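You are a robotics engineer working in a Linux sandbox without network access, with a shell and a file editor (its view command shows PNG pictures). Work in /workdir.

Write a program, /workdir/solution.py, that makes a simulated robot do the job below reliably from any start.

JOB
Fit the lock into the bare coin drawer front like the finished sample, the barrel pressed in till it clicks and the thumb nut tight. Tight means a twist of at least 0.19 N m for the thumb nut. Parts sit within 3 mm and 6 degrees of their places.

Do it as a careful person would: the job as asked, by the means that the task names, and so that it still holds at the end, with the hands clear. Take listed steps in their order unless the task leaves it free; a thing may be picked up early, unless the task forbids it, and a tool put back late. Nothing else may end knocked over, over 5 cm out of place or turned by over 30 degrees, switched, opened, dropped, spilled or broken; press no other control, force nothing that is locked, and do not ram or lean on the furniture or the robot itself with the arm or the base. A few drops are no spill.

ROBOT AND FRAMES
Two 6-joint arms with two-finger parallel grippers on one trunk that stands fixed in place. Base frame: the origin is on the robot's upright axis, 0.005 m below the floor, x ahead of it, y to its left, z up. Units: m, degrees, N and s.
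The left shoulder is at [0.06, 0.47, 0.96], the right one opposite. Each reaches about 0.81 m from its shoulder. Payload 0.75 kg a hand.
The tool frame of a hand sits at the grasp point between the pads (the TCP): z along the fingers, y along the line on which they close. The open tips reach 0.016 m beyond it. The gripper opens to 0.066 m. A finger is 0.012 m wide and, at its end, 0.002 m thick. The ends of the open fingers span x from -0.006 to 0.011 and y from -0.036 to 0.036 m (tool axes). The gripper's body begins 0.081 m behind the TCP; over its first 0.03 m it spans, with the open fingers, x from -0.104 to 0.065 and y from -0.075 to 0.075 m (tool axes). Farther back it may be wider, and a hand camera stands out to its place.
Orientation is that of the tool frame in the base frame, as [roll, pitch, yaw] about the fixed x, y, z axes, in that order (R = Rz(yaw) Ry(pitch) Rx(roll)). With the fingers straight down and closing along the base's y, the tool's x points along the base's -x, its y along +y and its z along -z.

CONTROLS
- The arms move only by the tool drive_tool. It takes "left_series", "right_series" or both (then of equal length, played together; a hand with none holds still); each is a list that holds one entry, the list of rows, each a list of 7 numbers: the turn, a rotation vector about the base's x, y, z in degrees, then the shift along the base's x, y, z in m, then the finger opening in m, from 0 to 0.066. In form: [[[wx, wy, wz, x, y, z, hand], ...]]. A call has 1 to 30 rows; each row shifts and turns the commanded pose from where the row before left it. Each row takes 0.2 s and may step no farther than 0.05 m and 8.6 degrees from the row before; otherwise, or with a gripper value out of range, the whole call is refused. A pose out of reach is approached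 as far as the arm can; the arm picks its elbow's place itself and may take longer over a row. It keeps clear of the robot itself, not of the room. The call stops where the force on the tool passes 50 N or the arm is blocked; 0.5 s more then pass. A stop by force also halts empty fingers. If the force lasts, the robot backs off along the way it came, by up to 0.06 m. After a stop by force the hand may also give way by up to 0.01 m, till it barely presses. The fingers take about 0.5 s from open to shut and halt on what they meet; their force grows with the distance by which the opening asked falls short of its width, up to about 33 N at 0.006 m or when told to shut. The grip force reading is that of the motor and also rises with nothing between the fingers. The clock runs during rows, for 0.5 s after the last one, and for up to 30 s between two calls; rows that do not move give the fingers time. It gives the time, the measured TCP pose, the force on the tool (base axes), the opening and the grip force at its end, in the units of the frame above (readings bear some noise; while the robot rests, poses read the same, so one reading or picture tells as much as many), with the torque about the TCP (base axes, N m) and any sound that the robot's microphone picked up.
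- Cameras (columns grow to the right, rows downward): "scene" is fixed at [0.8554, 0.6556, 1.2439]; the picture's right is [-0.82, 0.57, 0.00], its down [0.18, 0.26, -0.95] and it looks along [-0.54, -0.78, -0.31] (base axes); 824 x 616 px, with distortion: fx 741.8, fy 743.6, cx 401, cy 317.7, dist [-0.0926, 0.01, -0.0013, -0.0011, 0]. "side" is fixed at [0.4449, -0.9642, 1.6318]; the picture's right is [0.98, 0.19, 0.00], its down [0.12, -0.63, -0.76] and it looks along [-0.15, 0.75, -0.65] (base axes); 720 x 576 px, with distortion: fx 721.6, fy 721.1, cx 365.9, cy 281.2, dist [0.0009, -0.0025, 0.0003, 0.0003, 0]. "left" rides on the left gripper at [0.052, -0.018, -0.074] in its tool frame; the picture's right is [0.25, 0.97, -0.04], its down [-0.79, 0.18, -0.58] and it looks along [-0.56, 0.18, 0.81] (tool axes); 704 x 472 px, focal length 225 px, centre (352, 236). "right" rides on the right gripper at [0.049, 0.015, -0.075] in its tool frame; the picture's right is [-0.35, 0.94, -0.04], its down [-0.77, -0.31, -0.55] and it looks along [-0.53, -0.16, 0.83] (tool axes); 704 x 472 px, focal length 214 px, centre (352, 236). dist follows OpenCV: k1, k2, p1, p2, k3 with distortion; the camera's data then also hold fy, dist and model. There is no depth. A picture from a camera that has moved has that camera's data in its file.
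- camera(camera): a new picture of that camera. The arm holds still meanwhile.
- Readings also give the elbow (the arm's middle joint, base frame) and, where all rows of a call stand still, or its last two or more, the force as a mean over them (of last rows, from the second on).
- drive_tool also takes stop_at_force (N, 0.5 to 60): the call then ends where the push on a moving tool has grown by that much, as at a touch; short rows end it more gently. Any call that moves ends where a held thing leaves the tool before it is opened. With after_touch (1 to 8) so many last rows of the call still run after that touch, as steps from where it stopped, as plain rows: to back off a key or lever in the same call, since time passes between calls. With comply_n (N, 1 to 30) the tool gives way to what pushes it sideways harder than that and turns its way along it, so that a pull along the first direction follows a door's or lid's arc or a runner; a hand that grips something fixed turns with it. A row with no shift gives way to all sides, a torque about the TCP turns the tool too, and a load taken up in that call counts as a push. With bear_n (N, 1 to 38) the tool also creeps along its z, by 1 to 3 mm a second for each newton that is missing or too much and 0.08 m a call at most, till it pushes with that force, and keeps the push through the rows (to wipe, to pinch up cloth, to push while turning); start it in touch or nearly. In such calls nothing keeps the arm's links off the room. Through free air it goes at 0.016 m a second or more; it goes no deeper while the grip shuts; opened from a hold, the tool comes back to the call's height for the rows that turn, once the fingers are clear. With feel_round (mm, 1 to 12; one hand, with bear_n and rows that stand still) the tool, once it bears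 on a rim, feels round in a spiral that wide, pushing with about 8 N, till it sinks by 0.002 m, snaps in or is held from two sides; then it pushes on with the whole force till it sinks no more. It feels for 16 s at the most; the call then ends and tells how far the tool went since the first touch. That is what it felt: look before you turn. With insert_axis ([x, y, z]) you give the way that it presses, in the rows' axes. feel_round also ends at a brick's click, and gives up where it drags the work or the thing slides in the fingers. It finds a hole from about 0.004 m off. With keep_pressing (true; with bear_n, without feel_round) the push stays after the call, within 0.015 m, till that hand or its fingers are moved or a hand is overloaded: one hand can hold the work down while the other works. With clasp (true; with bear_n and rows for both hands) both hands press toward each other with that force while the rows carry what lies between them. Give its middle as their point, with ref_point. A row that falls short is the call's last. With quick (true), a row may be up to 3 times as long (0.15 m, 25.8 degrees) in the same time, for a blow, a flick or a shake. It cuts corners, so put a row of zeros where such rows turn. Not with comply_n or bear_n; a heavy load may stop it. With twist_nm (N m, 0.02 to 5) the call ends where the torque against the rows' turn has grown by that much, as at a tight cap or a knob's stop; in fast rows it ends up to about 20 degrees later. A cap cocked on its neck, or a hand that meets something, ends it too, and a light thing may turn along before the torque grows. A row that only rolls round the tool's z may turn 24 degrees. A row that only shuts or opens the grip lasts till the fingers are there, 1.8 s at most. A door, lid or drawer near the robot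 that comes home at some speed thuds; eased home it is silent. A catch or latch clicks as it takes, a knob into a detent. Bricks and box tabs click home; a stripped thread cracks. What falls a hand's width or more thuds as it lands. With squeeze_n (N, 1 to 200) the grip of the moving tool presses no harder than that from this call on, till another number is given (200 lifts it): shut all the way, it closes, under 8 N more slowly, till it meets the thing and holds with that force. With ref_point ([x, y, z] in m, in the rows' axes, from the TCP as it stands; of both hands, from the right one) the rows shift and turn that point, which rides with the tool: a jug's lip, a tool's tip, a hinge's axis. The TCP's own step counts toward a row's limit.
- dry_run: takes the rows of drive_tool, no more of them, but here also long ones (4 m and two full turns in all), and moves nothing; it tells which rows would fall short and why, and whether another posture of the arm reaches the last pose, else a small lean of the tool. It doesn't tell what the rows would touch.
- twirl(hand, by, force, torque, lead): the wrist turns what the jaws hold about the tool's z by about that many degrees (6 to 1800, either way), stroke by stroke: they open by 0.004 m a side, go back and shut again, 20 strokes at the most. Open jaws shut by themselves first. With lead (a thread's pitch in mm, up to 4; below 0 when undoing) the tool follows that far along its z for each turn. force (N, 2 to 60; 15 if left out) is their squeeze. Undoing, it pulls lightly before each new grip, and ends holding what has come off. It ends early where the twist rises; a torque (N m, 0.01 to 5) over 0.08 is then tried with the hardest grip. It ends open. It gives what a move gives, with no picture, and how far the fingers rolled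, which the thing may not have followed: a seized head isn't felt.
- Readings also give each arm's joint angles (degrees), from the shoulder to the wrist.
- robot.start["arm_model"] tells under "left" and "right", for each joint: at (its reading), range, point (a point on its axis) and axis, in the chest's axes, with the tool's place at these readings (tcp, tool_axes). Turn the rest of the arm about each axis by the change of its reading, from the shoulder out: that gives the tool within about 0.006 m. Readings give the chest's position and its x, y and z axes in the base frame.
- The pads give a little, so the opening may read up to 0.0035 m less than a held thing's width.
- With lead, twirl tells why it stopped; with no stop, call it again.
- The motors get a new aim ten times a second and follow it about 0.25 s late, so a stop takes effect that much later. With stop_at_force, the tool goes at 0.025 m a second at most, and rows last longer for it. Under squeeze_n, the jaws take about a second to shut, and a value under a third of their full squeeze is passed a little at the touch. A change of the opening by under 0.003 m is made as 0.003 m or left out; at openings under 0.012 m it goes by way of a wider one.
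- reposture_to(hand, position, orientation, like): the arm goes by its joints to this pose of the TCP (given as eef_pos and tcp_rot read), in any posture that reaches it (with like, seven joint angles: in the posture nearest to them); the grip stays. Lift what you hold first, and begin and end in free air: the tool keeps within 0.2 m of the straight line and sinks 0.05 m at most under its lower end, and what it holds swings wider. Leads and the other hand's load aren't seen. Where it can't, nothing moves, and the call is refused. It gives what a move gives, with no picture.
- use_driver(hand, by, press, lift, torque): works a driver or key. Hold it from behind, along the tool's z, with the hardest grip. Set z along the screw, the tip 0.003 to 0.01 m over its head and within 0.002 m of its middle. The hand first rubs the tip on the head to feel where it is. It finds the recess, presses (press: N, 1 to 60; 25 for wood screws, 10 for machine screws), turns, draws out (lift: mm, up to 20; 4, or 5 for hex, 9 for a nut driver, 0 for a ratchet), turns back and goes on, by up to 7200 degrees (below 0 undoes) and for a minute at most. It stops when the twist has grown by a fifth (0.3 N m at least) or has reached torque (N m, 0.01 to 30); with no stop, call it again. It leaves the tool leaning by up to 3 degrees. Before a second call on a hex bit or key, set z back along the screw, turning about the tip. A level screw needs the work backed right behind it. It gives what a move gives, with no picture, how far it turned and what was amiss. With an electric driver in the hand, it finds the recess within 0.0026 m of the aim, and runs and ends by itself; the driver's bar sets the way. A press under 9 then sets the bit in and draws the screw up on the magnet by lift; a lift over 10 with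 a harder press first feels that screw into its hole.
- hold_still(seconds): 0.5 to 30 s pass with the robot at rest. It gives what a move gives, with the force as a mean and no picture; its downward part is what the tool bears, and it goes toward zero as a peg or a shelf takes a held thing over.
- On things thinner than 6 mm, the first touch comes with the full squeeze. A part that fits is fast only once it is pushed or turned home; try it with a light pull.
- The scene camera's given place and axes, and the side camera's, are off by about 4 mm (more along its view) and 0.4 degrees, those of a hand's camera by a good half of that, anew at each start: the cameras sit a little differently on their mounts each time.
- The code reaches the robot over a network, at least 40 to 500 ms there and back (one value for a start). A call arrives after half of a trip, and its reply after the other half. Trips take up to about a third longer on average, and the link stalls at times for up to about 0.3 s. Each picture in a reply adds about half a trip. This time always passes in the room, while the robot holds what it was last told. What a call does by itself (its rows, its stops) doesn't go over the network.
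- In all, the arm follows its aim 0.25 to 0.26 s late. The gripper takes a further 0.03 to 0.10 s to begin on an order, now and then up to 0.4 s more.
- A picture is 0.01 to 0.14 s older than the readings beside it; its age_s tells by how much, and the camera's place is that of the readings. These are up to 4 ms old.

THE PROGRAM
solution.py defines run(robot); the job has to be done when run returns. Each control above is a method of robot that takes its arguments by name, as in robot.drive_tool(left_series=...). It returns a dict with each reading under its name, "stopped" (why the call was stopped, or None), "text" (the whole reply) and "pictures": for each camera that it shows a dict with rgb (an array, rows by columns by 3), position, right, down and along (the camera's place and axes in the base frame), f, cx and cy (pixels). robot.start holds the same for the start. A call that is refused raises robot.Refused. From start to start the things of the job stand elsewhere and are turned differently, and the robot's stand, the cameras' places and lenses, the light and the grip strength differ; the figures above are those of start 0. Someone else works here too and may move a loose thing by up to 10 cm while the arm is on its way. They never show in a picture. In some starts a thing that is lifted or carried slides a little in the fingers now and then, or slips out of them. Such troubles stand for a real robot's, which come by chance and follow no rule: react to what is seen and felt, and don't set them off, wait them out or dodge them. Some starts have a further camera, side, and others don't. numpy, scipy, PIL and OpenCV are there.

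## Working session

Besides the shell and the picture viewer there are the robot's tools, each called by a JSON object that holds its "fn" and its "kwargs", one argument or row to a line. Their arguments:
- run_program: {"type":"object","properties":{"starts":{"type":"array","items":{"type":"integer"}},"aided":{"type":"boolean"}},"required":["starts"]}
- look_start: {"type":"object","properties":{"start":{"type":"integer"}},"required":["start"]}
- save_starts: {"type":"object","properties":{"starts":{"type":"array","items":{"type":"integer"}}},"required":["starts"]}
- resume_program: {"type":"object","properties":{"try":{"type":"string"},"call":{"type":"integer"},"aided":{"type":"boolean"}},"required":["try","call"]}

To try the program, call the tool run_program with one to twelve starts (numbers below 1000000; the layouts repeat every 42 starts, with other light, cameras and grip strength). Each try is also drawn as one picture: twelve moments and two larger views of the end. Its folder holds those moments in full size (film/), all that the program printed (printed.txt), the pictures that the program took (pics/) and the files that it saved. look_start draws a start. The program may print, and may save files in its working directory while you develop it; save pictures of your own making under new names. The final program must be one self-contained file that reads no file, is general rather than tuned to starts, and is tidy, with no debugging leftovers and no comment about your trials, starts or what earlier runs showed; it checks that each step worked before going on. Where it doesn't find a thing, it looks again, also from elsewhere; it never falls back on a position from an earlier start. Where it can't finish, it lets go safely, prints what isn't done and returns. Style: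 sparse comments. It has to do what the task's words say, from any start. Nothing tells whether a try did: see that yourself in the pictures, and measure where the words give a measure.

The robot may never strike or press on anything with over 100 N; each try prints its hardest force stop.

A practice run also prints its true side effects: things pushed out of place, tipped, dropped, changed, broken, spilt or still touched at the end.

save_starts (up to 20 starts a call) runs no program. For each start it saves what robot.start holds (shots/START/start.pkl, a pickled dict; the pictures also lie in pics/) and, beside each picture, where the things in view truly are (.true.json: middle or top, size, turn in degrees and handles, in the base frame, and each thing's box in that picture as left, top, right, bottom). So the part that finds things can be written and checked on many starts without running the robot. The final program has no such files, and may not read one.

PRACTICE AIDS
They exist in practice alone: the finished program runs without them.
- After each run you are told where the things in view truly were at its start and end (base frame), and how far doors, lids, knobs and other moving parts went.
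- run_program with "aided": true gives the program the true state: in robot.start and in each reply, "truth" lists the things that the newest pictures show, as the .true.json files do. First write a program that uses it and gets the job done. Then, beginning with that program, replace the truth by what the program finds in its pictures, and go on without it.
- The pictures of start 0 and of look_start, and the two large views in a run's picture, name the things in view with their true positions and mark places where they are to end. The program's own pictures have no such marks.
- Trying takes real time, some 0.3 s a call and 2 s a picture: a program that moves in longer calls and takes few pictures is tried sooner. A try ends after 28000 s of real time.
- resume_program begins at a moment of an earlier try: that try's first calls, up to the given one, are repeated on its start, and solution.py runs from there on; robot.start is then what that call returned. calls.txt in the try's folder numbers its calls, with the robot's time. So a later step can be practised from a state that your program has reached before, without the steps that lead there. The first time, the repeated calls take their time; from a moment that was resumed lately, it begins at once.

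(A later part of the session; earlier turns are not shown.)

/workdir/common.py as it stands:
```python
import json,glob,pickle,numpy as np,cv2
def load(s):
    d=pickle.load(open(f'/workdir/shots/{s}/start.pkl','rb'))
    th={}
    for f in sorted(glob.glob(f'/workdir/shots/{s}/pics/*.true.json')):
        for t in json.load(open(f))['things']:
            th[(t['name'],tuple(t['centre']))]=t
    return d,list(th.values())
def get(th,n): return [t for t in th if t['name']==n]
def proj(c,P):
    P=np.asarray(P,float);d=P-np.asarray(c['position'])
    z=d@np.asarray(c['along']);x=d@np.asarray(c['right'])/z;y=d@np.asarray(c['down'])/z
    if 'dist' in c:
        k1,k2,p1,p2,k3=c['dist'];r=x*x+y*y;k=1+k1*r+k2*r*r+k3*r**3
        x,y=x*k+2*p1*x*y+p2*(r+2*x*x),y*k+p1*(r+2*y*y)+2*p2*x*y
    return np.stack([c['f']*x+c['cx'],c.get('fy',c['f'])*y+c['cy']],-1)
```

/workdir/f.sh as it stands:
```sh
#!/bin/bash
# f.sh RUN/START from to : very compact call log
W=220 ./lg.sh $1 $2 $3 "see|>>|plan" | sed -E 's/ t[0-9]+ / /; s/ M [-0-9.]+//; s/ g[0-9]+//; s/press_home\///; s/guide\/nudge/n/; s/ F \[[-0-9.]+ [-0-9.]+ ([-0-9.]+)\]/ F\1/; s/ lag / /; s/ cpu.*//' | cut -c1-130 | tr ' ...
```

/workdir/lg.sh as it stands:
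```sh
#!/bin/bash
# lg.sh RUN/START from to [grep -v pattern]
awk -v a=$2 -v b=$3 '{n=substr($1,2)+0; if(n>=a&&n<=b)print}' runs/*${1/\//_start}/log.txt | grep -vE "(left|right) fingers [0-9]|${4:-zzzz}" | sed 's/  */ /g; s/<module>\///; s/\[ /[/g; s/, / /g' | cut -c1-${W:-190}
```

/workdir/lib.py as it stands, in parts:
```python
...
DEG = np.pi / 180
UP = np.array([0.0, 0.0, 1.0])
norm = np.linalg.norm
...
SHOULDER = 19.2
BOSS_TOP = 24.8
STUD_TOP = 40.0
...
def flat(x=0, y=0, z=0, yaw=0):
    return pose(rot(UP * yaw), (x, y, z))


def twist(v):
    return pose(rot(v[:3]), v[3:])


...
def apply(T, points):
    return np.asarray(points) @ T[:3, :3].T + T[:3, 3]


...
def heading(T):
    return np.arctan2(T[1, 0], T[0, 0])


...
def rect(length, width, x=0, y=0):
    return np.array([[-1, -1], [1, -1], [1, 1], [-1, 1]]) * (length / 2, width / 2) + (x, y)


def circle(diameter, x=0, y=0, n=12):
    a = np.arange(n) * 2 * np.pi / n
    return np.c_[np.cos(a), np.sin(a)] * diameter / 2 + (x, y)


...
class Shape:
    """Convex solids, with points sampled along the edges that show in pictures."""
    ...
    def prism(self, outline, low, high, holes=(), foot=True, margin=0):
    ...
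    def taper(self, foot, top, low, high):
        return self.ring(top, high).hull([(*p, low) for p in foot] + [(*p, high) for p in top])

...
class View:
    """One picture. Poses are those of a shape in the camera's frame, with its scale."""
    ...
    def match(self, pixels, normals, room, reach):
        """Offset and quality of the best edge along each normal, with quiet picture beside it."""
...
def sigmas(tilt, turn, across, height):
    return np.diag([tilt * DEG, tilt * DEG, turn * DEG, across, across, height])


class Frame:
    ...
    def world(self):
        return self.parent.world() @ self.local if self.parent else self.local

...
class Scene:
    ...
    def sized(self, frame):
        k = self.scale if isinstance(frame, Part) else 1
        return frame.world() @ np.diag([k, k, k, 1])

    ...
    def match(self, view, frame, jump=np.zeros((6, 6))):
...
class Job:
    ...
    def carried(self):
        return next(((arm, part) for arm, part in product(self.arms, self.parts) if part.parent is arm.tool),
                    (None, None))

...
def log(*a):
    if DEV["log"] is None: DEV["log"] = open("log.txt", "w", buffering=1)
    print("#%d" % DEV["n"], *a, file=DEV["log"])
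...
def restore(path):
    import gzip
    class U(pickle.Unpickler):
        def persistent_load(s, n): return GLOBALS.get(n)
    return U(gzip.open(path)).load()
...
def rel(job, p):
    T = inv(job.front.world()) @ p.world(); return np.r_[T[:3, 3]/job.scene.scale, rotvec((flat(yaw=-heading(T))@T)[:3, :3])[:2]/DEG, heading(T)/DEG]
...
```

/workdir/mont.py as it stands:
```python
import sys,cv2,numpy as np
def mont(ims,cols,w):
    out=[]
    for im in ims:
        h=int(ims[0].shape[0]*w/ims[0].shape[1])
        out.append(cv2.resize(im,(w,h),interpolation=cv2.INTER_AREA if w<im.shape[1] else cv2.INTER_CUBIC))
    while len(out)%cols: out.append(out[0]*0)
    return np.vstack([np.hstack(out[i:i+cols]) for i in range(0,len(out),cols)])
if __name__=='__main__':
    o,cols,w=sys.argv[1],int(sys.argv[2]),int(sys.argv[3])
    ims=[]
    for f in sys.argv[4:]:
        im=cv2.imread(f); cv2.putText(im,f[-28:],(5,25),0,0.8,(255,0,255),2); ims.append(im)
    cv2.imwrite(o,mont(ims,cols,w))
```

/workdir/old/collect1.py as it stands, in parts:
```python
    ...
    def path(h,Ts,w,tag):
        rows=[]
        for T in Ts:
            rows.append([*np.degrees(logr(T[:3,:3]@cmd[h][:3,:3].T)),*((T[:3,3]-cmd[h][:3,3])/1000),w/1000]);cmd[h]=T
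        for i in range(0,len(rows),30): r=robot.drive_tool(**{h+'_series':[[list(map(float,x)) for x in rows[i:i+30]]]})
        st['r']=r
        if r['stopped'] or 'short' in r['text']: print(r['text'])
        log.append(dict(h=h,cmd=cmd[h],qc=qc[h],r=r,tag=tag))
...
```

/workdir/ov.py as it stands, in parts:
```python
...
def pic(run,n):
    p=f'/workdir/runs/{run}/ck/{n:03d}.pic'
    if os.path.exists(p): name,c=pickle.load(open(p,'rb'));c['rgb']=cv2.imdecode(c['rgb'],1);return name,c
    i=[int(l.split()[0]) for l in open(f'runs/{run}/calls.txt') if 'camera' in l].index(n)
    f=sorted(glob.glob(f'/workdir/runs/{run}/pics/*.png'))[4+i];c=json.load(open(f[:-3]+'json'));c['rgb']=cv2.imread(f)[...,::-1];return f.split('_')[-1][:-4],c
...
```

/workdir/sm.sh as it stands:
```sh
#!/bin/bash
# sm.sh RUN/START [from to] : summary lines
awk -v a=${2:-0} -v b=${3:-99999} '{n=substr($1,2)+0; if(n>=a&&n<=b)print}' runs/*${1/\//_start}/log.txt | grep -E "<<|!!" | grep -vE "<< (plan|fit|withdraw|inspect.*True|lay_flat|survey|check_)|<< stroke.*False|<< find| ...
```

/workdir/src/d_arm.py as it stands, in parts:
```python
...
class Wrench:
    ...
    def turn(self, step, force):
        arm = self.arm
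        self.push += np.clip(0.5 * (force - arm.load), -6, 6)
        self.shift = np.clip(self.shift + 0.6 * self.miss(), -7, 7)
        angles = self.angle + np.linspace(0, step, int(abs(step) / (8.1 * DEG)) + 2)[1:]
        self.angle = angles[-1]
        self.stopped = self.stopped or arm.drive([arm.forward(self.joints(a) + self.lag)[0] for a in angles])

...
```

View /workdir/runs/028_start17/film.png

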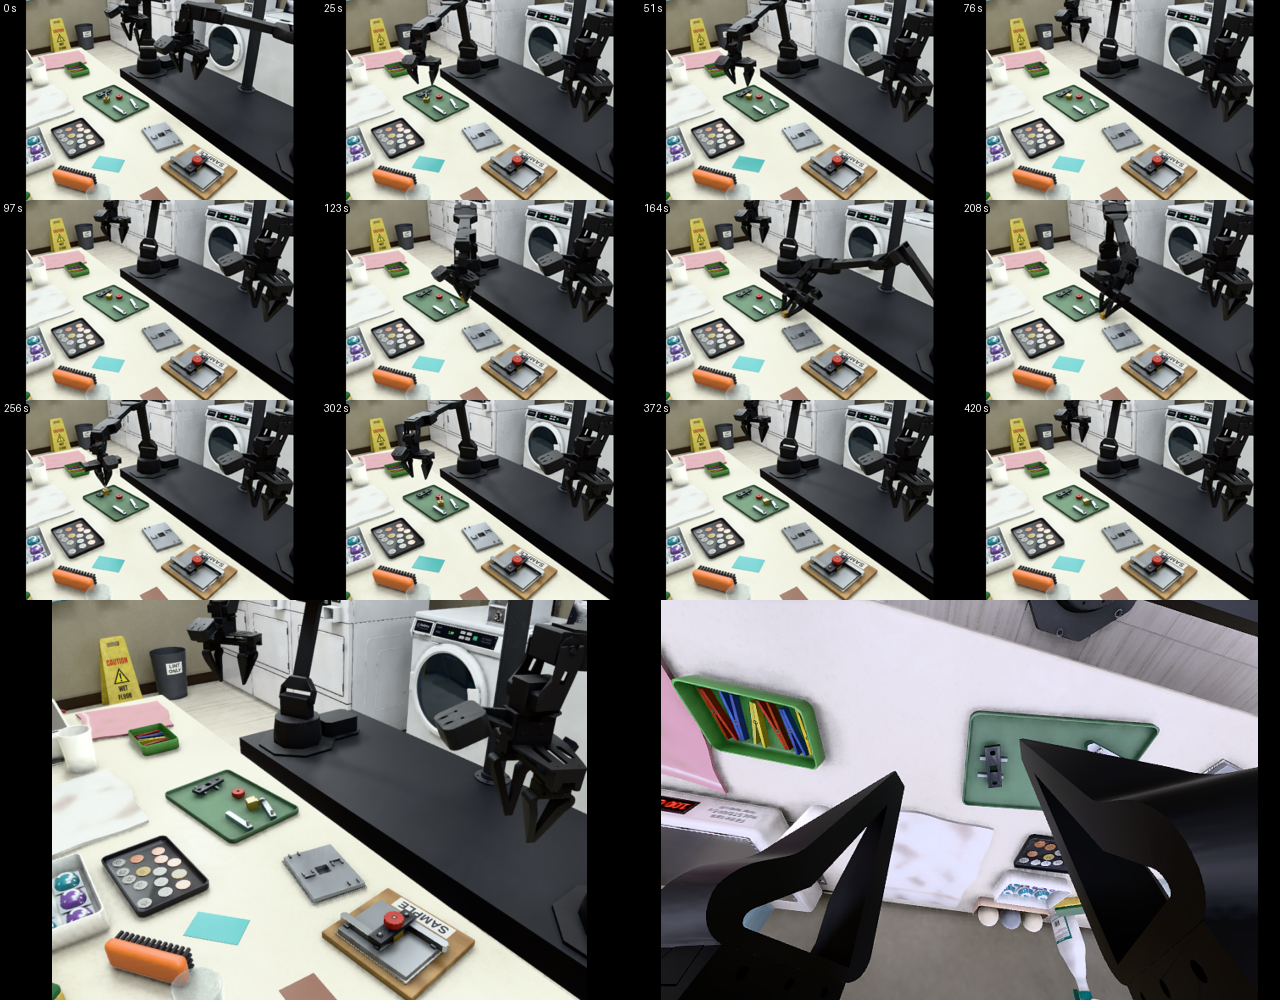

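```bash
cd /workdir && cat ov.py; ./lg.sh 028/17 22 60 "/move" | cut -c1-100 | grep -E "see right barrel|<<" | head -30; python t17.py 028/17 26:0 31:0 58:0 217:0 226:0 247:0 2>&1 | tail -8
```

```text
"""ov.py RUN call call ... : overlays of the filter's state after each picture"""
import sys,glob,json
from lib import *
from mont import mont
def pic(run,n):
    p=f'/workdir/runs/{run}/ck/{n:03d}.pic'
    if os.path.exists(p): name,c=pickle.load(open(p,'rb'));c['rgb']=cv2.imdecode(c['rgb'],1);return name,c
    i=[int(l.split()[0]) for l in open(f'runs/{run}/calls.txt') if 'camera' in l].index(n)
    f=sorted(glob.glob(f'/workdir/runs/{run}/pics/*.png'))[4+i];c=json.load(open(f[:-3]+'json'));c['rgb']=cv2.imread(f)[...,::-1];return f.split('_')[-1][:-4],c
def state(run,n,after=True):
    ns=sorted(int(f[-7:-4]) for f in glob.glob(f'/workdir/runs/{run}/ck/*.pkl'));m=([k for k in ns if k>=n]+[ns[-1]])[0] if after else n-1
    job=restore(f'/workdir/runs/{run}/ck/{m:03d}.pkl');name,c=pic(run,n);return job,View(c,[f for f in job.scene.frames if f.name==name][-1]),c
def draw(job,v,c,box=(200,70,300,200),s=2):
    o=cv2.warpAffine(c['rgb'][...,::-1],np.array([[s,0,-s*box[0]],[0,s,-s*box[1]]],float),(int(box[2]*s),int(box[3]*s)),flags=cv2.INTER_CUBIC)
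    for f in job.scene.frames:
        if f.shape and f.parent:
            T=job.scene.predict(v,f)[0];e=v.outline(f.shape,T,job.scene.occluders(v,f))[0]
            for p in (v.project(apply(T,e[:,:3]))-box[:2])*s: cv2.circle(o,tuple((p*16).astype(int)),16,(255,0,255) if f.name=='front' else (255,200,0),-1,cv2.LINE_AA,4)
    return o
if __name__=='__main__':
    a=sys.argv[1:];kw={};cols=3
    if a[0]=='-f': a=a[1:];kw=dict(box=(0,0,704,472),s=1);cols=2
    if a[0]=='-z': a=a[1:];kw=dict(box=(270,130,165,130),s=4);cols=2
    run=glob.glob('runs/*'+a[0].replace('/','_start'))[0][5:];ims=[]
    for n in map(int,a[1:]):
        o=draw(*state(run,n),**kw);cv2.putText(o,str(n),(5,22),0,.7,(0,0,255),2);ims.append(o)
    cv2.imwrite('tmp/a.png',mont(ims,min(cols,len(ims)),ims[0].shape[1]))
#22 << pick right barrel False [420.7 -248.9 856.3] 0 cpu 0.4
#24 see right barrel 0.47 d [-0.0 0.1 2.9] [-0.2 -2.0 -0.1] k1.041
#24 << find barrel True [404.5 -262.4 861.1] -141 TIPPED1 cpu 0.6
#26 << find barrel False [404.5 -262.4 861.1] -141 TIPPED1 cpu 0.4
#26 << inspect barrel False [404.5 -262.4 861.1] -141 TIPPED1 cpu 0.5
#28 << find barrel True [401.3 -259.0 861.1] -138 TIPPED1 cpu 1.2
#31 << find barrel False [401.3 -259.0 861.1] -138 TIPPED1 cpu 0.5
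#31 << inspect barrel False [401.3 -259.0 861.1] -138 TIPPED1 cpu 0.6
#34 << find barrel False [401.3 -259.0 861.1] -138 TIPPED1 cpu 0.1
#36 << find barrel False [401.3 -259.0 861.1] -138 TIPPED1 cpu 0.7
#38 << find barrel False [401.3 -259.0 861.1] -138 TIPPED1 cpu 0.4
#40 << find barrel False [401.3 -259.0 861.1] -138 TIPPED1 cpu 0.7
#42 << find barrel False [401.3 -259.0 861.1] -138 TIPPED1 cpu 0.3
#44 << find barrel False [401.3 -259.0 861.1] -138 TIPPED1 cpu 0.1
#46 << find barrel False [401.3 -259.0 861.1] -138 TIPPED1 cpu 0.4
#49 << find barrel False [401.3 -259.0 861.1] -138 TIPPED1 cpu 0.3
#52 << find barrel True [401.3 -258.3 861.0] -134 TIPPED1 cpu 1.6
#54 << find barrel False [401.3 -258.3 861.0] -134 TIPPED1 cpu 0.4
#54 << inspect barrel False [401.3 -258.3 861.0] -134 TIPPED1 cpu 0.5
#56 see right barrel 0.50 d [-0.0 0.1 3.0] [-0.9 1.8 -0.6] k1.040
#56 << find barrel True [404.3 -262.0 861.0] -141 TIPPED1 cpu 0.5
#58 see right barrel 0.42 d [-0.1 0.0 3.1] [0.1 -0.1 0.0] k1.040
#58 << find barrel True [404.3 -262.3 861.0] -141 TIPPED1 cpu 0.6
#58 << inspect barrel True [404.3 -262.3 861.0] -141 TIPPED1 cpu 0.6
#58 << search barrel [404.3 -262.3 861.0] -141 TIPPED1 TRUE 396,-257,864 y-50 t90 cpu 9.5
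26 barrel True 1 tilt0 [ 0.3 -0.4  0.0] 0.41 0.5s
31 barrel True 1 tilt0 [0.1 4.5 0.2] 0.42 0.6s
58 barrel True 1 tilt0 [0.0 0.3 0.1] 0.42 0.6s
217 barrel False 1 tilt0 [-0.0  0.0  0.0] 0.32 0.7s
226 barrel False 1 tilt8 [0.0 0.0 0.0] 0.33 0.6s
247 barrel False 1 tilt0 [ 0.0 -0.0  0.0] 0.34 0.9s
```

View /workdir/tmp/a.png

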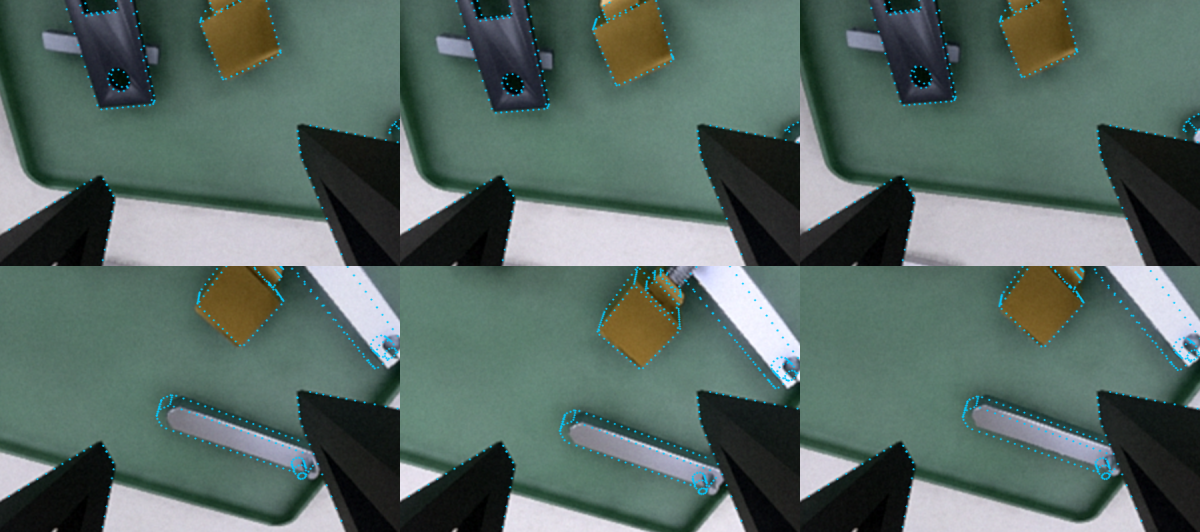

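```bash
cd /workdir && ./f.sh 028/17 152 178; for s in 10 3; do echo "== $s"; N=120 W=90 ./sm.sh 028/$s; done
```

```text
#152 pick/move [420.7 -234.3 939.1] [1.8 1.5 0.6] F1.9 w32.8 #153 n [422.8 -232.9 931.8] [0.2 0.5 -4.1] F3.2 w32.8 #154 n [421.9 -233.5 923.9] [1.1 1.1 -1.0] F-0.8 w32.8 #155 n [422.3 -232.1 922.6] [1.3 0.3 -2.7] F1.3 w32.8 #156 n [423.5 -230.4 921.2] [0.5 -1.9 -4.3] F3.2 w32.8 #157 n [423.2 -232.7 918.2] [0.3 -1.3 -3.6] F3.3 w32.8 #159 n [423.1 -232.5 902.7] [0.2 -1.4 -4.4] F3.4 w32.8 #160 n [422.7 -232.5 899.3] [0.7 -1.6 -3.6] F3.6 w32.8 #161 n [422.8 -232.5 897.0] [1.1 -1.7 -4.3] F2.7 w32.8 #162 n [423.3 -233.4 893.6] [1.0 -0.9 -3.6] F3.5 w32.8 #163 reach_for/grip [423.4 -233.4 893.4] [0.9 -0.9 -3.4] F4.2 w19.9 #164 rise/move [420.1 -233.7 953.1] [2.2 0.6 11.6] F-4.7 w4.7 #165 still_held/grip [420.1 -233.7 953.1] [1.1 0.3 11.6] F-6.7 w4.7 #166 rise/move [418.9 -234.0 973.0] [0.9 0.3 13.1] F-4.6 w4.7 #167 travel/move [419.4 -234.5 984.8] [0.5 1.2 6.6] F-3.7 w4.7 #168 n [419.8 -231.5 941.7] [-0.1 -1.7 -2.2] F3.2 w4.7 #169 n [420.9 -232.3 933.8] [-0.8 -2.2 -2.6] F3.0 w4.7 #170 n [420.9 -232.7 929.7] [-0.9 -2.6 -1.5] F0.9 w4.7 #171 n [420.4 -233.4 927.7] [-0.5 -2.4 -2.5] F3.0 w4.7 #172 n [420.4 -233.6 923.2] [-0.3 -2.2 -0.4] F2.3 w4.7 #173 still_held/nudge [420.1 -233.7 920.8] [-0.0 -2.1 -2.0] F2.6 w4.7 #174 still_held/nudge [420.2 -233.6 917.3] [-0.1 -2.2 -2.5] F3.7 w4.7 #175 still_held/nudge [421.0 -233.0 917.1] [-0.9 -2.8 -6.3] F13.8 w4.7 #176 let_go/relax [419.8 -233.5 917.0] [1.2 0.5 1.1] F0.2 w4.7 #177 let_go/grip [419.9 -233.5 917.0] [1.1 0.5 1.1] F0.8 w12.5 #178 rise/move [419.0 -234.7 948.4] [0.4 1.4 11.6] F-5.2 w12.5 #178 << pick right barrel False [415.2 -239.2 855.8] 0 

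== 10
#27 pick R barrel #37 down R barrel #55 pick L barrel #86 insert L barrel [-0.0 0.2 4.5 -0.0 0.2 0.1] #106 pick R bar #117 down R bar #132 pick L bar #178 insert L bar [-30.6 -25.0 13.9 4.6 -1.1 179.7] #200 pick L bar #210 down L bar #224 pick L bar #260 insert L bar [30.6 27.4 12.0 -0.1 0.1 -0.2] #282 pick L bar False #287 search bar [436.5 170.0 856.7] -101 TIPPED3 PROP10 TRUE 423,179,864 y-100 t25 #304 pick L bar False #309 search bar [397.0 235.4 860.6] 79 PROP4 TRUE 387,243,864 y80 t0 #324 pick L bar #332 down L bar #336 search bar [445.3 280.0 848.5] -22 TRUE 387,243,864 y80 t0 #350 pick L bar #417 insert L bar False [440.6 163.1 878.6] -100 PROP2 #427 down L bar #432 search bar [472.3 137.2 848.2] 24 TRUE 462,143,853 y24 t0 #454 pick L bar #526 insert L bar False [439.1 166.9 876.9] -100 PROP1 #537 down L bar #545 search bar [482.4 173.5 847.8] -90 TRUE 473,178,853 y-90 t0 #564 pick L bar #641 insert L bar False [436.5 165.2 875.6] -100 PROP2 #652 down L bar #657 search bar [472.3 136.1 848.2] -90 TRUE 463,141,853 y-90 t0 #676 pick L bar #761 insert L bar False [436.6 167.9 874.4] -101 PROP2 #770 down L bar #774 search bar [469.9 147.9 848.3] 91 TRUE 462,152,853 y92 t0 #793 pick L bar #874 insert L bar False [434.6 169.3 875.2] -99 PROP2 #885 down L bar #890 search bar [470.8 148.9 848.6] -90 TRUE 465,151,853 y-90 t0 #908 pick L bar #982 insert L bar False [433.0 167.5 874.5] -100 PROP3 #992 down L bar #1000 search bar [471.7 159.6 848.6] -90 TRUE 466,161,853 y-90 t0 #1016 pick L bar #1090 insert L bar False [431.4 170.6 876.4] -100 PROP2 #1099 down L bar #1107 search bar [472.4 173.4 849.3] 91 TRUE 468,174,853 y91 t0 #1127 pick L bar #1221 insert L bar False [433.4 171.4 876.1] -101 PROP2 #1231 down L bar #1238 search bar [470.8 159.7 849.0] 90 TRUE 466,160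,853 y90 t0 #1255 pick L bar #1338 insert L bar False [428.8 175.1 877.2] -101 PROP0 #1349 down L bar #1354 search bar [434.0 -17.3 853.8] 136 TRUE 427,-8,857 y135 t0 #1371 pick L bar False #1377 search bar [433.4 -109.5 853.6] 131 TRUE 430,-105,857 y130 t0 #1396 pick R bar #1405 down R bar #1420 pick L bar #1497 insert L bar False [433.7 166.2 875.9] -102 PROP2 #1506 down L bar #1510 search bar [471.6 160.5 848.4] 90 TRUE 467,164,853 y90 t0 #1527 pick L bar #1633 insert L bar False [428.5 168.4 876.5] -100 PROP0 #1644 down L bar #1648 search bar [428.3 169.4 860.5] -100 TIPPED2 PROP1 TRUE 421,173,864 y-100 t90 #1666 pick L bar #1673 down L bar #1680 search bar [469.2 173.4 847.1] 86 PROP8 TRUE 465,176,853 y86 t0 #1698 pick L bar #1706 down L bar #1711 search bar [469.8 171.1 848.2] 90 TRUE 467,173,853 y90 t0 #1728 pick L bar #1781 insert L bar [-30.9 -27.1 12.0 0.0 0.0 -179.9] #1786 search bar [489.9 140.7 848.4] -96 TIPPED1 TRUE 493,142,853 y-96 t90 #1802 pick L bar #1811 down L bar #1816 search bar [491.9 135.5 848.2] -45 TIPPED1 TRUE 494,140,853 y-45 t90 #1840 pick L bar #1851 down L bar #1851 insert L bar False [542.4 225.0 848.2] -24 TIPPED1 #1855 search bar [543.5 220.7 848.2] -24 TRUE 541,223,853 y-25 t0 #1870 pick L bar #1965 insert L bar [30.5 26.5 12.0 -0.0 -0.0 0.9] #1988 pick R cam #1998 down R cam #2013 pick L cam #2104 insert L cam [-0.7 -0.6 23.7 -0.0 -0.1 90.2] #2119 pick R nut #2131 down R nut #2147 pick L nut #2174 insert L nut [0.2 0.2 35.6 -0.0 -0.0 -67.5] #2446 stroke turns 6.29 #2452 upright [-0.1 -0.3 30.0 -0.3 -0.6 0.0] turns 6.29 
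== 3
#34 pick L barrel #68 press_home/press !! stopped in row 2 (left hand): the force on the tool passed its lim #79 insert L barrel False [0.5 -2.4 4.5 -0.0 -0.0 91.6] #83 search barrel [393.9 213.8 861.2] 6 TIPPED1 PROP27 TRUE 400,216,857 y-173 t60 #102 rise/move !! SLIP #103 pick L barrel False #107 inspect barrel False [403.1 183.8 867.9] 37 TIPPED1 PROP2 #112 inspect barrel False [402.1 187.9 865.2] -143 TIPPED1 PROP1 #119 inspect barrel False [404.1 183.7 864.3] 37 TIPPED1 PROP3 #139 inspect barrel False [400.3 186.9 863.4] 37 TIPPED1 PROP1 #144 search barrel [402.2 184.5 864.3] 37 TIPPED1 PROP1 TRUE 411,195,865 y145 t90 #159 pick L barrel #168 down L barrel #172 search barrel [403.3 48.0 858.3] 156 TIPPED1 TRUE 397,56,858 y-68 t90 #188 pick L barrel #198 down L barrel #198 insert L barrel False [396.2 29.9 858.6] -136 TIPPED1 #202 search barrel [404.6 38.6 858.4] -135 TRUE 409,42,858 y-135 t0 #223 pick L barrel #264 insert L barrel [-0.2 -0.5 4.5 0.1 -0.0 1.3] #282 pick L bar #317 insert L bar [30.9 26.8 11.9 -0.0 0.0 -0.1] #320 pick L bar False #324 inspect bar False [261.4 94.1 854.8] -87 TIPPED1 #329 search bar [428.5 41.7 857.0] -85 PROP12 TRUE 430,46,858 y-84 t0 #346 pick L bar #360 down L bar #364 search bar [417.3 37.1 859.5] -45 TRUE 421,41,858 y-45 t0 #390 pick L bar #439 insert L bar False [-33.6 -27.1 11.9 0.0 0.1 -179.4] #453 pick L bar #481 insert L bar [-31.0 -27.3 11.9 -0.0 0.0 -179.9] #505 pick R cam #515 down R cam #532 pick L cam #567 insert L cam [-0.8 -0.2 22.6 -0.1 0.6 -89.7] #587 pick L nut #755 insert L nut [0.6 -0.3 35.5 -0.0 -0.0 -135.0] #1039 stroke/turn !! SLIP #1093 stroke turns 7.52 #1099 upright [-0.4 1.0 28.4 0.2 1.1 0.0] turns 7.52 
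```

```bash
cd /workdir; cat > bias.py <<'EOF'
"""bias.py RUN : estimated minus true offset (held part - front) in tool axes, near the seat"""
import sys,glob
from lib import *
NAMES=dict(front="bare coin drawer front", barrel="lock barrel", bar="locking bar", cam="lock cam", nut="thumb nut")
H=dict(front=16.5,barrel=40,bar=21.4,cam=5.6,nut=14)
def truths(run):
    o={}
    with open(f'{run}/truth.pkl','rb') as f:
        for _ in range(5000):
            try: n,t=pickle.load(f);o[n]=t
            except EOFError: break
    return o
def centre(j,p): return apply(j.scene.sized(p),UP*H[p.name]/2)
def true(ts,j,p):
    c=[t for t in ts if t['name']==NAMES[p.name]]
    return min(c,key=lambda t:norm(np.array(t['centre'])*1000-centre(j,p))) if c else None
if __name__=='__main__':
  rows={}
  for run in sorted(sum([glob.glob(f'runs/{a}_*') for a in sys.argv[1:]],[])):
    for n,ts in truths(run).items():
        if not os.path.exists(f'{run}/ck/{n:03d}.pkl'): continue
        j=restore(f'{run}/ck/{n:03d}.pkl');arm,p=j.carried()
        if not p or not j.front.parent or p.tipped: continue
        r=rel(j,p)
        if norm(r[:2])>50 or r[2]>52: continue
        a,b=true(ts,j,p),true(ts,j,j.front)
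        if not a or not b: continue
        e=centre(j,p)-centre(j,j.front)-(np.array(a['centre'])-b['centre'])*1000
        if norm(e)>10: continue
        R=flat(yaw=heading(arm.tool.world()))[:3,:3]
        dy=((heading(p.world())-heading(j.front.world()))/DEG-a['yaw']+b['yaw']+45)%90-45
        rows.setdefault((p.name,arm.name[0]),{}).setdefault(run.split('start')[1],[]).append([*(e@R),dy*(p is not j.nut),a['tilt']])
  for k in sorted(rows):
    print(k,'mean',np.mean([np.mean(v,0) for v in rows[k].values()],0))
    for s,v in rows[k].items(): print('   ',s,len(v),np.mean(v,0),np.std(v,0)[:3])
EOF
python bias.py 028 2>&1 | tail -50
```

```text
('bar', 'l') mean [-0.1  0.0  0.4 -0.3  0.5]
    10 126 [-0.5 -0.4  0.4  0.2  0.7] [0.5 0.5 0.6]
    16 12 [ 0.1  0.2 -0.2  0.0  0.7] [0.5 0.3 0.6]
    18 9 [-0.3  0.3  0.4 -0.5  0.1] [0.4 0.4 0.4]
    23 12 [ 0.2 -0.1 -0.2 -0.3  0.7] [0.3 0.5 0.4]
    3 3 [-0.1 -0.3  0.3 -0.6  0.0] [0.2 0.1 0.4]
    4 7 [-0.5  0.1  1.6 -0.5  0.9] [0.4 0.4 0.3]
    8 7 [ 0.1 -0.2  0.5 -0.1  0.9] [0.5 0.3 0.7]
    9 6 [ 0.1  0.3  0.4 -0.3  0.3] [0.6 0.4 0.5]
('barrel', 'l') mean [-1.0 -0.2 -0.4 -0.1  1.4]
    10 2 [-1.3  0.1 -0.4  0.2  0.5] [0.4 0.4 0.1]
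    16 2 [-0.7  0.0 -0.1  0.2  0.5] [0.2 0.3 0.1]
    18 2 [-1.4  0.2 -0.8  0.1  1.0] [0.5 0.1 0.1]
    23 2 [-0.6  0.3 -0.6 -0.1  0.5] [0.1 0.4 0.4]
    3 4 [-1.2 -0.1 -0.1 -0.1  6.0] [0.6 0.3 0.3]
    4 3 [-0.7 -1.1  0.4  0.1  1.7] [0.2 0.2 0.4]
    8 3 [-1.3 -0.5 -1.2 -0.7  1.0] [0.1 0.2 0.3]
    9 2 [-0.9 -0.7 -0.6 -0.1  0.0] [0.1 0.4 0.2]
('cam', 'l') mean [-0.1  0.1  0.4 -0.0 26.3]
    10 6 [0.4 0.3 0.5 0.4 1.2] [0.2 0.3 0.2]
    16 7 [ 0.0  0.0  0.4 -0.1  0.9] [0.3 0.3 0.3]
    18 2 [-0.2  0.3  0.7 -0.1  0.5] [0.2 0.2 0.1]
    23 2 [-0.2  0.3  0.4 -0.1  1.0] [0.2 0.2 0.1]
    4 2 [-0.5  0.3  0.8 -0.0  1.0] [0.7 0.0 0.5]
    8 5 [ -0.1   0.2  -0.2   0.0 179.2] [0.3 0.3 0.2]
    9 2 [-0.2 -0.7  0.2 -0.2  0.5] [0.5 0.2 0.1]
('nut', 'l') mean [-0.9 -0.2 -0.8  0.0  1.3]
    10 2 [-1.7 -0.4 -0.8  0.0  1.5] [0.3 0.4 0.3]
    16 2 [-1.0 -0.3 -1.5  0.0  1.5] [0.2 0.3 0.0]
    18 2 [-0.9 -0.2 -0.7  0.0  0.5] [0.1 0.4 0.1]
    23 3 [-1.6 -0.7 -1.6  0.0  1.0] [0.4 0.4 0.4]
    3 9 [-0.1 -1.3 -1.6  0.0  2.2] [0.3 0.4 0.5]
    4 1 [-0.7  0.2  0.9  0.0  2.0] [0.0 0.0 0.0]
    8 2 [-1.2  0.2 -0.8  0.0  1.0] [0.1 0.2 0.7]
    9 2 [-0.2  0.7  0.0  0.0  1.0] [0.0 0.2 0.1]
```

```bash
cd /workdir && cat > t21.py <<'EOF'
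from bias import *
from ov import pic
from common import load,get
tl={}
for s in range(42):
    st,th=load(s)
    if th:
        for k,v in NAMES.items(): tl.setdefault(k,[]).extend(t['tilt'] for t in get(th,v))
print({k:dict(zip(*map(list,np.unique(v,return_counts=True)))) for k,v in tl.items()}.__repr__().replace('np.int64',''))
def barrel(w=20.3,sh=SHOULDER,b=11.1,z0=0.5,k=1):
    boss, stud = rect(b*k,b*k), circle(5.8*k)
    shape = Shape().prism(rect(w*k, w*k), z0, sh*k)
    shape.prism(boss, sh*k, 23.1*k).taper(boss, rect(9.2*k, 9.2*k), 23.1*k, BOSS_TOP*k)
    return shape.prism(stud, BOSS_TOP*k, 38.8*k).taper(stud, circle(4.3*k), 38.8*k, STUD_TOP*k)
def nut(d=25.7,top=14,lo=3.3):
    return Shape().prism(circle(d, n=36), lo, top, [circle(6.3)]).prism(circle(12, n=18), 0, lo, [circle(6.3)])
V=dict(barrel={'now':barrel(),'w20':barrel(20),'w19.7':barrel(19.7),'k.985':barrel(k=.985),'sh20':barrel(sh=19.8)},nut={'now':nut(),'25.3':nut(25.3),'25':nut(25),'top14.5':nut(top=14.5),'top13.5':nut(top=13.5)})
out={}
for run in sorted(glob.glob('runs/028_*')):
    done={}
    for n,ts in truths(run).items():
        if not os.path.exists(f'{run}/ck/{n:03d}.pkl'): continue
        j=restore(f'{run}/ck/{n:03d}.pkl');arm,p=j.carried()
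        if not p or p.tipped or p.name not in V or done.get(p.name,0)>1: continue
        r=rel(j,p)
        if norm(r[:2])>20 or not (14<r[2]<30 if p.name=='barrel' else 40<r[2]<60): continue
        a,b=true(ts,j,p),true(ts,j,j.front)
        if not a or not b: continue
        done[p.name]=done.get(p.name,0)+1
        v=View(pic(run[5:],n)[1],arm.camera);R=flat(yaw=heading(arm.tool.world()))[:3,:3]
        for name,sh in V[p.name].items():
            p.shape=sh;f=j.scene.match(v,p,sigmas(1,1,3,3))
            e=apply(j.scene.sized(p)@twist(f.twist),UP*H[p.name]/2)-centre(j,j.front)-(np.array(a['centre'])-b['centre'])*1000
            out.setdefault((p.name,name),[]).append([*(e@R),100*f.score])
for k,v in out.items(): print(k,len(v),np.median(v,0),np.std(v,0))
EOF
python t21.py 2>&1 | tail -14
```

```text
{'front': {(0): (38)}, 'barrel': {(0): (38)}, 'bar': {(0): (76)}, 'cam': {(0): (38)}, 'nut': {(0): (38)}}
('barrel', 'now') 9 [-0.5 -0.2  0.1 48.1] [0.3 0.7 0.4 4.3]
('barrel', 'w20') 9 [-0.1 -0.1  0.7 47.6] [0.3 0.6 0.5 4.7]
('barrel', 'w19.7') 9 [ 0.2  0.0  1.1 46.8] [0.4 0.6 0.6 4.7]
('barrel', 'k.985') 9 [ 0.2  0.0  1.5 48.3] [0.3 0.6 0.4 4.2]
('barrel', 'sh20') 9 [-0.5 -0.2  0.2 48.0] [0.4 0.7 0.4 3.7]
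('nut', 'now') 11 [-1.4 -0.1 -1.5 46.2] [0.7 0.8 1.2 3.3]
('nut', '25.3') 11 [-0.6  0.0 -0.5 45.3] [0.5 0.9 1.0 3.6]
('nut', '25') 11 [-0.2  0.1  0.1 44.3] [0.5 0.9 1.0 3.6]
('nut', 'top14.5') 11 [-1.8 -0.2 -2.2 48.1] [0.8 0.8 1.1 3.6]
('nut', 'top13.5') 11 [-0.8 -0.0 -0.7 43.5] [0.5 0.9 1.3 4.0]
```

```bash
cd /workdir && for s in 8 4 9 16 18 23; do echo "== $s"; W=80 ./sm.sh 028/$s | sed -E 's/#[0-9]+ (pick|down) . [a-z]+ #/#/g; s/#[0-9]+ (pick|down) . [a-z]+ #/#/g'; done
```

```text
== 8
#32 draw_near [442.6 88.1] -14 #154 press_shoulders L #154 insert L barrel [-0.6 -0.1 6.1 0.8 3.3 1.8] #172 rise/move !! SLIP #174 pick R bar False #178 search bar [489.2 -144.6 857.4] 97 PROP13 TRUE 488,-138,856 y98 t0 #208 search bar [482.3 -154.2 857.1] 45 TRUE 483,-147,856 y45 t0 #293 insert L bar [-30.8 -26.5 12.0 -0.0 -0.0 179.8] #308 rise/move !! SLIP #310 pick R bar False #314 search bar [412.9 -180.6 855.4] -109 TRUE 419,-173,856 y-108 t0 #403 insert L bar [31.0 27.5 12.0 -0.0 0.0 0.1] #422 travel/move !! SLIP #427 search cam [414.1 -85.7 859.0] -86 PROP12 TRUE 414,-78,852 y5 t169 #454 search cam [448.4 -155.2 856.7] -1 TRUE 449,-149,856 y90 t180 #495 rise/move !! SLIP #497 pick L cam False #502 search cam [400.7 -21.2 852.4] -71 TRUE 401,-15,852 y-157 t180 #594 insert L cam [-0.3 -0.7 23.7 0.0 0.0 -90.0] #676 insert L nut [0.2 0.3 35.5 -0.0 -0.0 -89.8] #934 stroke turns 5.77 #941 upright [-0.8 -0.5 28.9 -0.4 -1.2 0.0] turns 5.77 
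== 4
#101 insert L barrel [0.2 -0.2 4.8 -0.2 1.0 -179.7] #165 insert L bar [30.7 26.5 12.0 -0.0 0.0 -0.3] #219 travel/move !! SLIP #220 insert L bar False [405.3 18.4 851.0] 0 #224 search bar [416.7 18.0 855.9] -86 TIPPED1 TRUE 417,18,860 y-85 t90 #256 search bar [444.0 25.5 856.3] -2 TIPPED1 TRUE 439,30,860 y-2 t90 #287 insert L bar False [434.4 -4.2 856.0] -68 TIPPED1 #292 search bar [429.4 -10.5 856.0] -69 TRUE 425,-10,860 y-69 t0 #361 insert L bar [-31.3 -27.1 11.9 0.0 0.0 -179.4] #444 insert L cam [-0.5 0.0 23.8 -0.0 0.1 -90.0] #516 insert L nut [-0.5 -0.9 35.6 -0.0 -0.0 90.0] #769 stroke turns 5.96 #775 upright [1.2 -0.1 30.3 -1.0 -0.4 0.0] turns 5.96 
== 9
#90 insert L barrel [0.1 0.2 4.4 -0.0 0.1 179.9] #171 insert L bar [-31.8 -27.3 11.8 -0.1 0.0 -180.0] #246 insert L bar [31.2 26.5 11.9 -0.0 -0.0 0.4] #325 insert L cam [-0.3 0.2 23.7 0.0 -0.1 -89.4] #407 insert L nut [-0.4 -0.3 35.7 0.0 0.0 112.7] #852 stroke turns 8.39 #858 upright [0.7 -0.4 30.2 -0.8 0.3 0.0] turns 8.39 
== 16
#78 insert L barrel [0.4 0.5 4.4 -0.1 0.1 -0.2] #162 insert L bar [31.1 26.6 12.0 -0.1 0.0 0.4] #238 insert L bar False [-28.2 -26.2 14.7 -3.4 3.0 -179.5] #289 insert L bar [-30.9 -27.9 12.1 0.1 0.0 -179.7] #440 insert L cam [-0.6 -1.0 23.7 -0.0 -0.2 89.8] #524 insert L nut [-0.2 1.3 35.5 -0.0 -0.0 -67.6] #769 stroke turns 5.24 #776 upright [0.8 0.0 29.6 0.4 0.4 0.0] turns 5.24 
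== 18
#86 insert L barrel [-0.3 -0.1 4.5 -0.1 0.1 -179.5] #185 insert L bar [31.0 26.5 11.9 0.0 -0.0 0.1] #222 pick L bar False #227 search bar [347.1 94.3 863.8] 46 TRUE 341,101,867 y46 t0 #289 insert L bar [-30.7 -27.1 12.0 -0.0 0.0 -179.7] #359 insert L cam [0.5 0.2 23.7 -0.0 0.0 90.2] #438 insert L nut [0.0 -0.5 35.6 0.1 0.0 112.3] #773 stroke turns 6.99 #780 upright [-0.3 0.7 29.1 0.9 0.4 -0.0] turns 6.99 
== 23
#41 search front [493.2 10.4 862.4] -86 TRUE 498,15,863 y-86 t0 #43 draw_near [493.0 10.3] 76 #72 draw_near [423.7 80.4] -22 #157 insert L barrel [-0.5 0.1 4.5 -0.1 0.1 -179.0] #290 insert L bar [32.7 27.8 12.0 -0.0 0.1 -0.2] #380 insert L bar [-31.7 -27.4 12.0 0.0 0.0 179.8] #460 insert L cam [-0.4 -0.1 23.9 0.0 0.0 -90.5] #578 insert L nut [-0.4 -0.6 35.4 -0.0 -0.0 90.0] #783 stroke turns 5.15 #789 upright [0.2 -0.2 29.1 1.0 1.1 0.0] turns 5.15 
```

```bash
cd /workdir && cat > tq.sh <<'EOF'
#!/bin/bash
# tq.sh RUN/START [n last strokes] : torque(cNm)/Fz per step of each stroke
grep -E "stroke/turn|<< stroke|TRUE front" runs/*${1/\//_start}/log.txt | sed -E 's/ +/ /g; s/.*stroke\/turn.* ([-0-9]+)\.[0-9]\] M (-?)0\.([0-9]+).*/\2\3\/\1/; s/.*<< stroke turns ([0-9.]+).*/=\1@/; s/.*TRUE front \[[^]]*\] ([-0-9]+) mb nut \[[^ ]* *[^ ]* *[^ ]* ([0-9]+).0\] ([-0-9]+) (.*)/(f\1 z\2 n\3 \4)/' | tr '\n' ' ' | tr '@' '\n' | tail -${2:-2} | cut -c1-420; echo
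EOF
chmod +x tq.sh; ./tq.sh 028/9 12; for s in 16 18 3 4; do echo $s; ./tq.sh 028/$s 2; done; grep -E "see right cam" runs/028_start8/log.txt | cut -c1-40 | tr '\n' ' ' | tr -s ' '
```

```text
06/8 06/13 04/10 02/9 03/11 07/4 03/7 0/8 04/8 04/1 =0.86
 01/11 02/10 05/1 01/5 04/6 06/3 05/14 03/8 01/12 05/10 =1.72
 02/10 -01/4 06/12 -02/4 03/2 03/13 02/2 06/13 05/12 04/10 =2.58
 06/7 05/5 06/5 02/11 0/8 05/13 06/11 08/10 04/11 02/9 =3.44
 04/3 03/4 01/6 05/4 05/7 03/3 05/13 04/12 06/11 06/11 =4.31
 05/9 05/4 05/4 05/8 01/10 04/8 06/5 03/15 06/10 08/15 05/13 07/13 07/13 07/13 06/13 07/12 02/11 =5.17
 06/5 03/7 05/8 04/9 01/6 01/10 03/9 03/7 04/9 03/13 0/8 04/15 05/13 03/13 06/12 08/13 06/11 05/13 05/16 -02/7 =6.03
 03/11 03/6 03/10 06/10 06/6 04/8 02/5 07/10 06/10 05/8 02/7 0/14 05/12 06/13 08/13 09/12 07/12 04/12 -01/13 03/7 =6.89
 04/14 05/8 03/9 05/7 02/7 14/8 16/11 18/16 24/18 27/20 26/19 32/20 23/23 23/21 27/26 26/25 32/26 27/21 3/27 24/21 25/21 28/19 27/24 3/28 26/23 28/23 27/20 37/27 32/26 31/24 24/19 26/27 33/26 24/20 27/21 3/22 26/22 25/28 32/26 28/23 27/24 15/26 25/27 18/26 26/25 25/25 31/24 33/26 29/25 28/21 27/21 28/21 22/23 29/24 33/26 26/25 31/25 =7.75
 17/10 17/13 24/20 22/19 27/19 21/20 21/19 26/20 21/21 3/20 27/21 24/21 33/27 25/25 31/22 27/21 22/22 28/21 32/26 26/24 3/25 26/23 28/20 3/22 28/23 27/20 28/22 23/20 25/20 27/24 19/22 13/21 0/21 22/17 28/23 26/23 28/22 28/22 29/25 34/27 3/26 28/26 36/25 28/25 36/23 3/25 3/25 29/25 33/23 36/26 37/24 32/25 -15/13 -14/10 =8.39
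 

16
 28/9 26/14 35/19 43/20 -19/16 -21/11 =5.24
 

18
 22/9 31/15 39/19 38/21 4/20 47/22 -1/20 -22/13 =6.99
 

3
 47/8 36/15 31/15 0/18 28/15 03/19 22/18 29/22 27/25 18/23 -07/27 16/22 -11/26 13/18 25/7 43/17 3/20 37/20 38/20 54/20 18/15 04/4 =7.52
 

4
 02/5 02/9 0/9 0/9 05/12 04/8 05/9 03/10 04/14 06/7 03/13 08/9 1/13 04/12 09/13 09/10 22/12 31/15 37/16 42/22 -12/19 -19/15 =5.96
 

#8 see right cam 0.51 d [-0.2 0.1 #411 see right cam 0.61/0.62 d [0. #416 see right cam 0.64/0.64 d [ 0 #425 see right cam 0.67 d [ 3.8 - #427 see right cam 0.67 d [ 5.1 - #430 see right cam 0.63/0.67 d [-0 #435 see right cam 0.65/0.67 d [-1 #444 see right cam 0.59/0.60 d [ 0 #452 see right cam 0.51 d [ 0.0 0 #454 see right cam 0.53 d [ 0.1 0 #463 see right cam 0.59/0.60 d [-0 #469 see right cam 0.61/0.61 d [-0 #476 see right cam 0.60/0.60 d [-0 #483 see right cam 0.71/0.71 d [-0 #500 see right cam 0.60 d [0.1 0.0 #502 see right cam 0.64 d [-0.0 0 
```

```bash
cd /workdir && cat > ty.py <<'EOF'
"""ty.py RUN/START [k]: true yaw of front/barrel/cam/nut and nut height at the last looks"""
from bias import *
for a in sys.argv[1:]:
    run=glob.glob('runs/*'+a.replace('/','_start'))[0];o=[]
    for n,ts in list(truths(run).items())[-16:]:
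        g={k:[t for t in ts if t['name']==v] for k,v in NAMES.items()}
        s=' '.join('%s%.0f'%(k[0],g[k][0]['yaw']) for k in ('front','cam','nut') if g[k])+(' z%.0f t%d'%(g['nut'][0]['centre'][2]*1000,g['nut'][0]['tilt']) if g['nut'] else '')
        if s and (not o or o[-1][1]!=s): o.append((n,s))
    print(a,' | '.join('#%d %s'%x for x in o))
EOF
python ty.py 028/9 028/18 028/3 028/16 2>&1 | tail; ./f.sh 028/9 722 745 | cut -c1-1500
```

```text
028/9 #410 f-85 c96 n-90 z895 t0 | #439 f-87 c92 n-39 z895 t2 | #473 f-90 c89 n5 z894 t3 | #510 f-90 c88 n50 z893 t2 | #538 f-91 c87 n95 z893 t4 | #567 f-92 c86 n141 z891 t2 | #602 f-94 c84 n-176 z891 t3 | #641 f-95 c83 n-130 z890 t3 | #687 f-98 c80 n-85 z889 t1 | #771 f75 c-108 n-37 z888 t0 | #855 f-114 c63 n128 z889 t2
028/18 #501 f-74 c-74 n98 z906 t1 | #539 f-75 c-74 n148 z906 t4 | #574 f-77 c-77 n-162 z905 t3 | #611 f-78 c-78 n-111 z904 t3 | #654 f-79 c-79 n-61 z903 t2 | #698 f-79 c-79 n-11 z902 t3 | #742 f-80 c-81 n43 z901 t2 | #777 f-92 c-91 n18 z901 t1
028/3 #619 f-83 c97 n164 z914 t1 | #639 f-83 c97 n164 z904 t1 | #650 f-83 c97 n164 z913 t0 | #653 f-83 c97 n164 z912 t1 | #676 f-83 c97 n164 z904 t4 | #687 f-83 c97 n164 z912 t3 | #715 f-83 c97 n164 z901 t4 | #726 f-83 c97 n164 z913 t3 | #750 f-83 c97 n164 z896 t2 | #1099 f-98 c81 n171 z890 t1
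028/16 #501 f-122 c-122 n177 z911 t1 | #519 f-122 c-122 n176 z895 t2 | #524 f-122 c-122 n176 z895 t1 | #559 f-123 c-123 n-133 z894 t3 | #595 f-123 c-124 n-81 z893 t2 | #629 f-125 c-126 n-32 z892 t2 | #664 f-126 c-126 n18 z892 t3 | #695 f-127 c-127 n68 z891 t3 | #738 f-130 c-132 n122 z890 t2 | #773 f-149 c-149 n102 z890 t0
#722 stroke/turn [465.6 83.7 902.5] [-6.0 5.2 -29.8] F25.7 w22.8 #723 stroke/turn [465.4 83.8 902.4] [-6.1 5.7 -29.7] F26.0 w22.8 #724 stroke/turn [464.8 84.6 902.3] [-5.7 5.5 -29.8] F21.3 w22.8 #725 stroke/turn [464.4 85.0 901.5] [-5.5 5.5 -31.0] F27.8 w22.8 #726 stroke/turn [464.4 85.4 901.3] [-4.6 4.7 -29.9] F21.5 w22.8 #727 stroke/turn [465.5 85.0 901.6] [-5.0 4.7 -29.9] F21.7 w22.8 #728 stroke/turn [465.7 85.2 901.6] [-4.9 4.2 -29.4] F19.6 w22.8 #729 stroke/turn [465.8 85.0 901.5] [-5.5 4.6 -31.2] F24.3 w22.8 #730 stroke/turn [466.2 84.6 901.0] [-5.8 4.7 -30.2] F28.0 w22.8 #731 stroke/turn [466.0 85.5 901.2] [-5.5 3.7 -29.1] F23.1 w22.8 #732 stroke/turn [466.1 85.5 901.2] [-5.9 3.4 -30.1] F23.7 w22.8 #733 stroke/turn [466.6 85.0 901.1] [-6.3 3.6 -29.9] F20.9 w22.8 #734 stroke/turn [466.9 84.7 901.0] [-7.1 4.0 -30.5] F27.2 w22.8 #735 stroke/turn [467.0 84.4 900.9] [-7.4 4.2 -29.7] F26.3 w22.8 #736 stroke/turn [466.8 84.7 900.9] [-7.7 4.2 -29.8] F24.9 w22.8 #737 stroke/turn [466.4 85.4 900.7] [-7.6 3.6 -30.0] F19.2 w22.8 #738 stroke/turn [466.2 84.9 900.1] [-7.9 4.3 -31.3] F27.0 w23.0 #739 stroke/turn [466.1 84.8 900.0] [-7.5 4.2 -30.8] F26.3 w23.0 #740 stroke/turn [465.6 85.0 900.0] [-6.6 4.0 -30.8] F20.4 w23.0 #741 stroke/turn [465.8 84.5 899.9] [-6.4 4.6 -31.6] F21.0 w23.0 #742 stroke/turn [466.0 84.7 899.9] [-6.1 4.4 -31.8] F22.4 w23.0 #743 stroke/turn [466.5 84.1 899.8] [-6.2 5.0 -32.5] F22.9 w23.0 #744 stroke/turn [467.0 83.9 899.4] [-6.6 5.4 -32.7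] F28.8 w23.0 #745 
```

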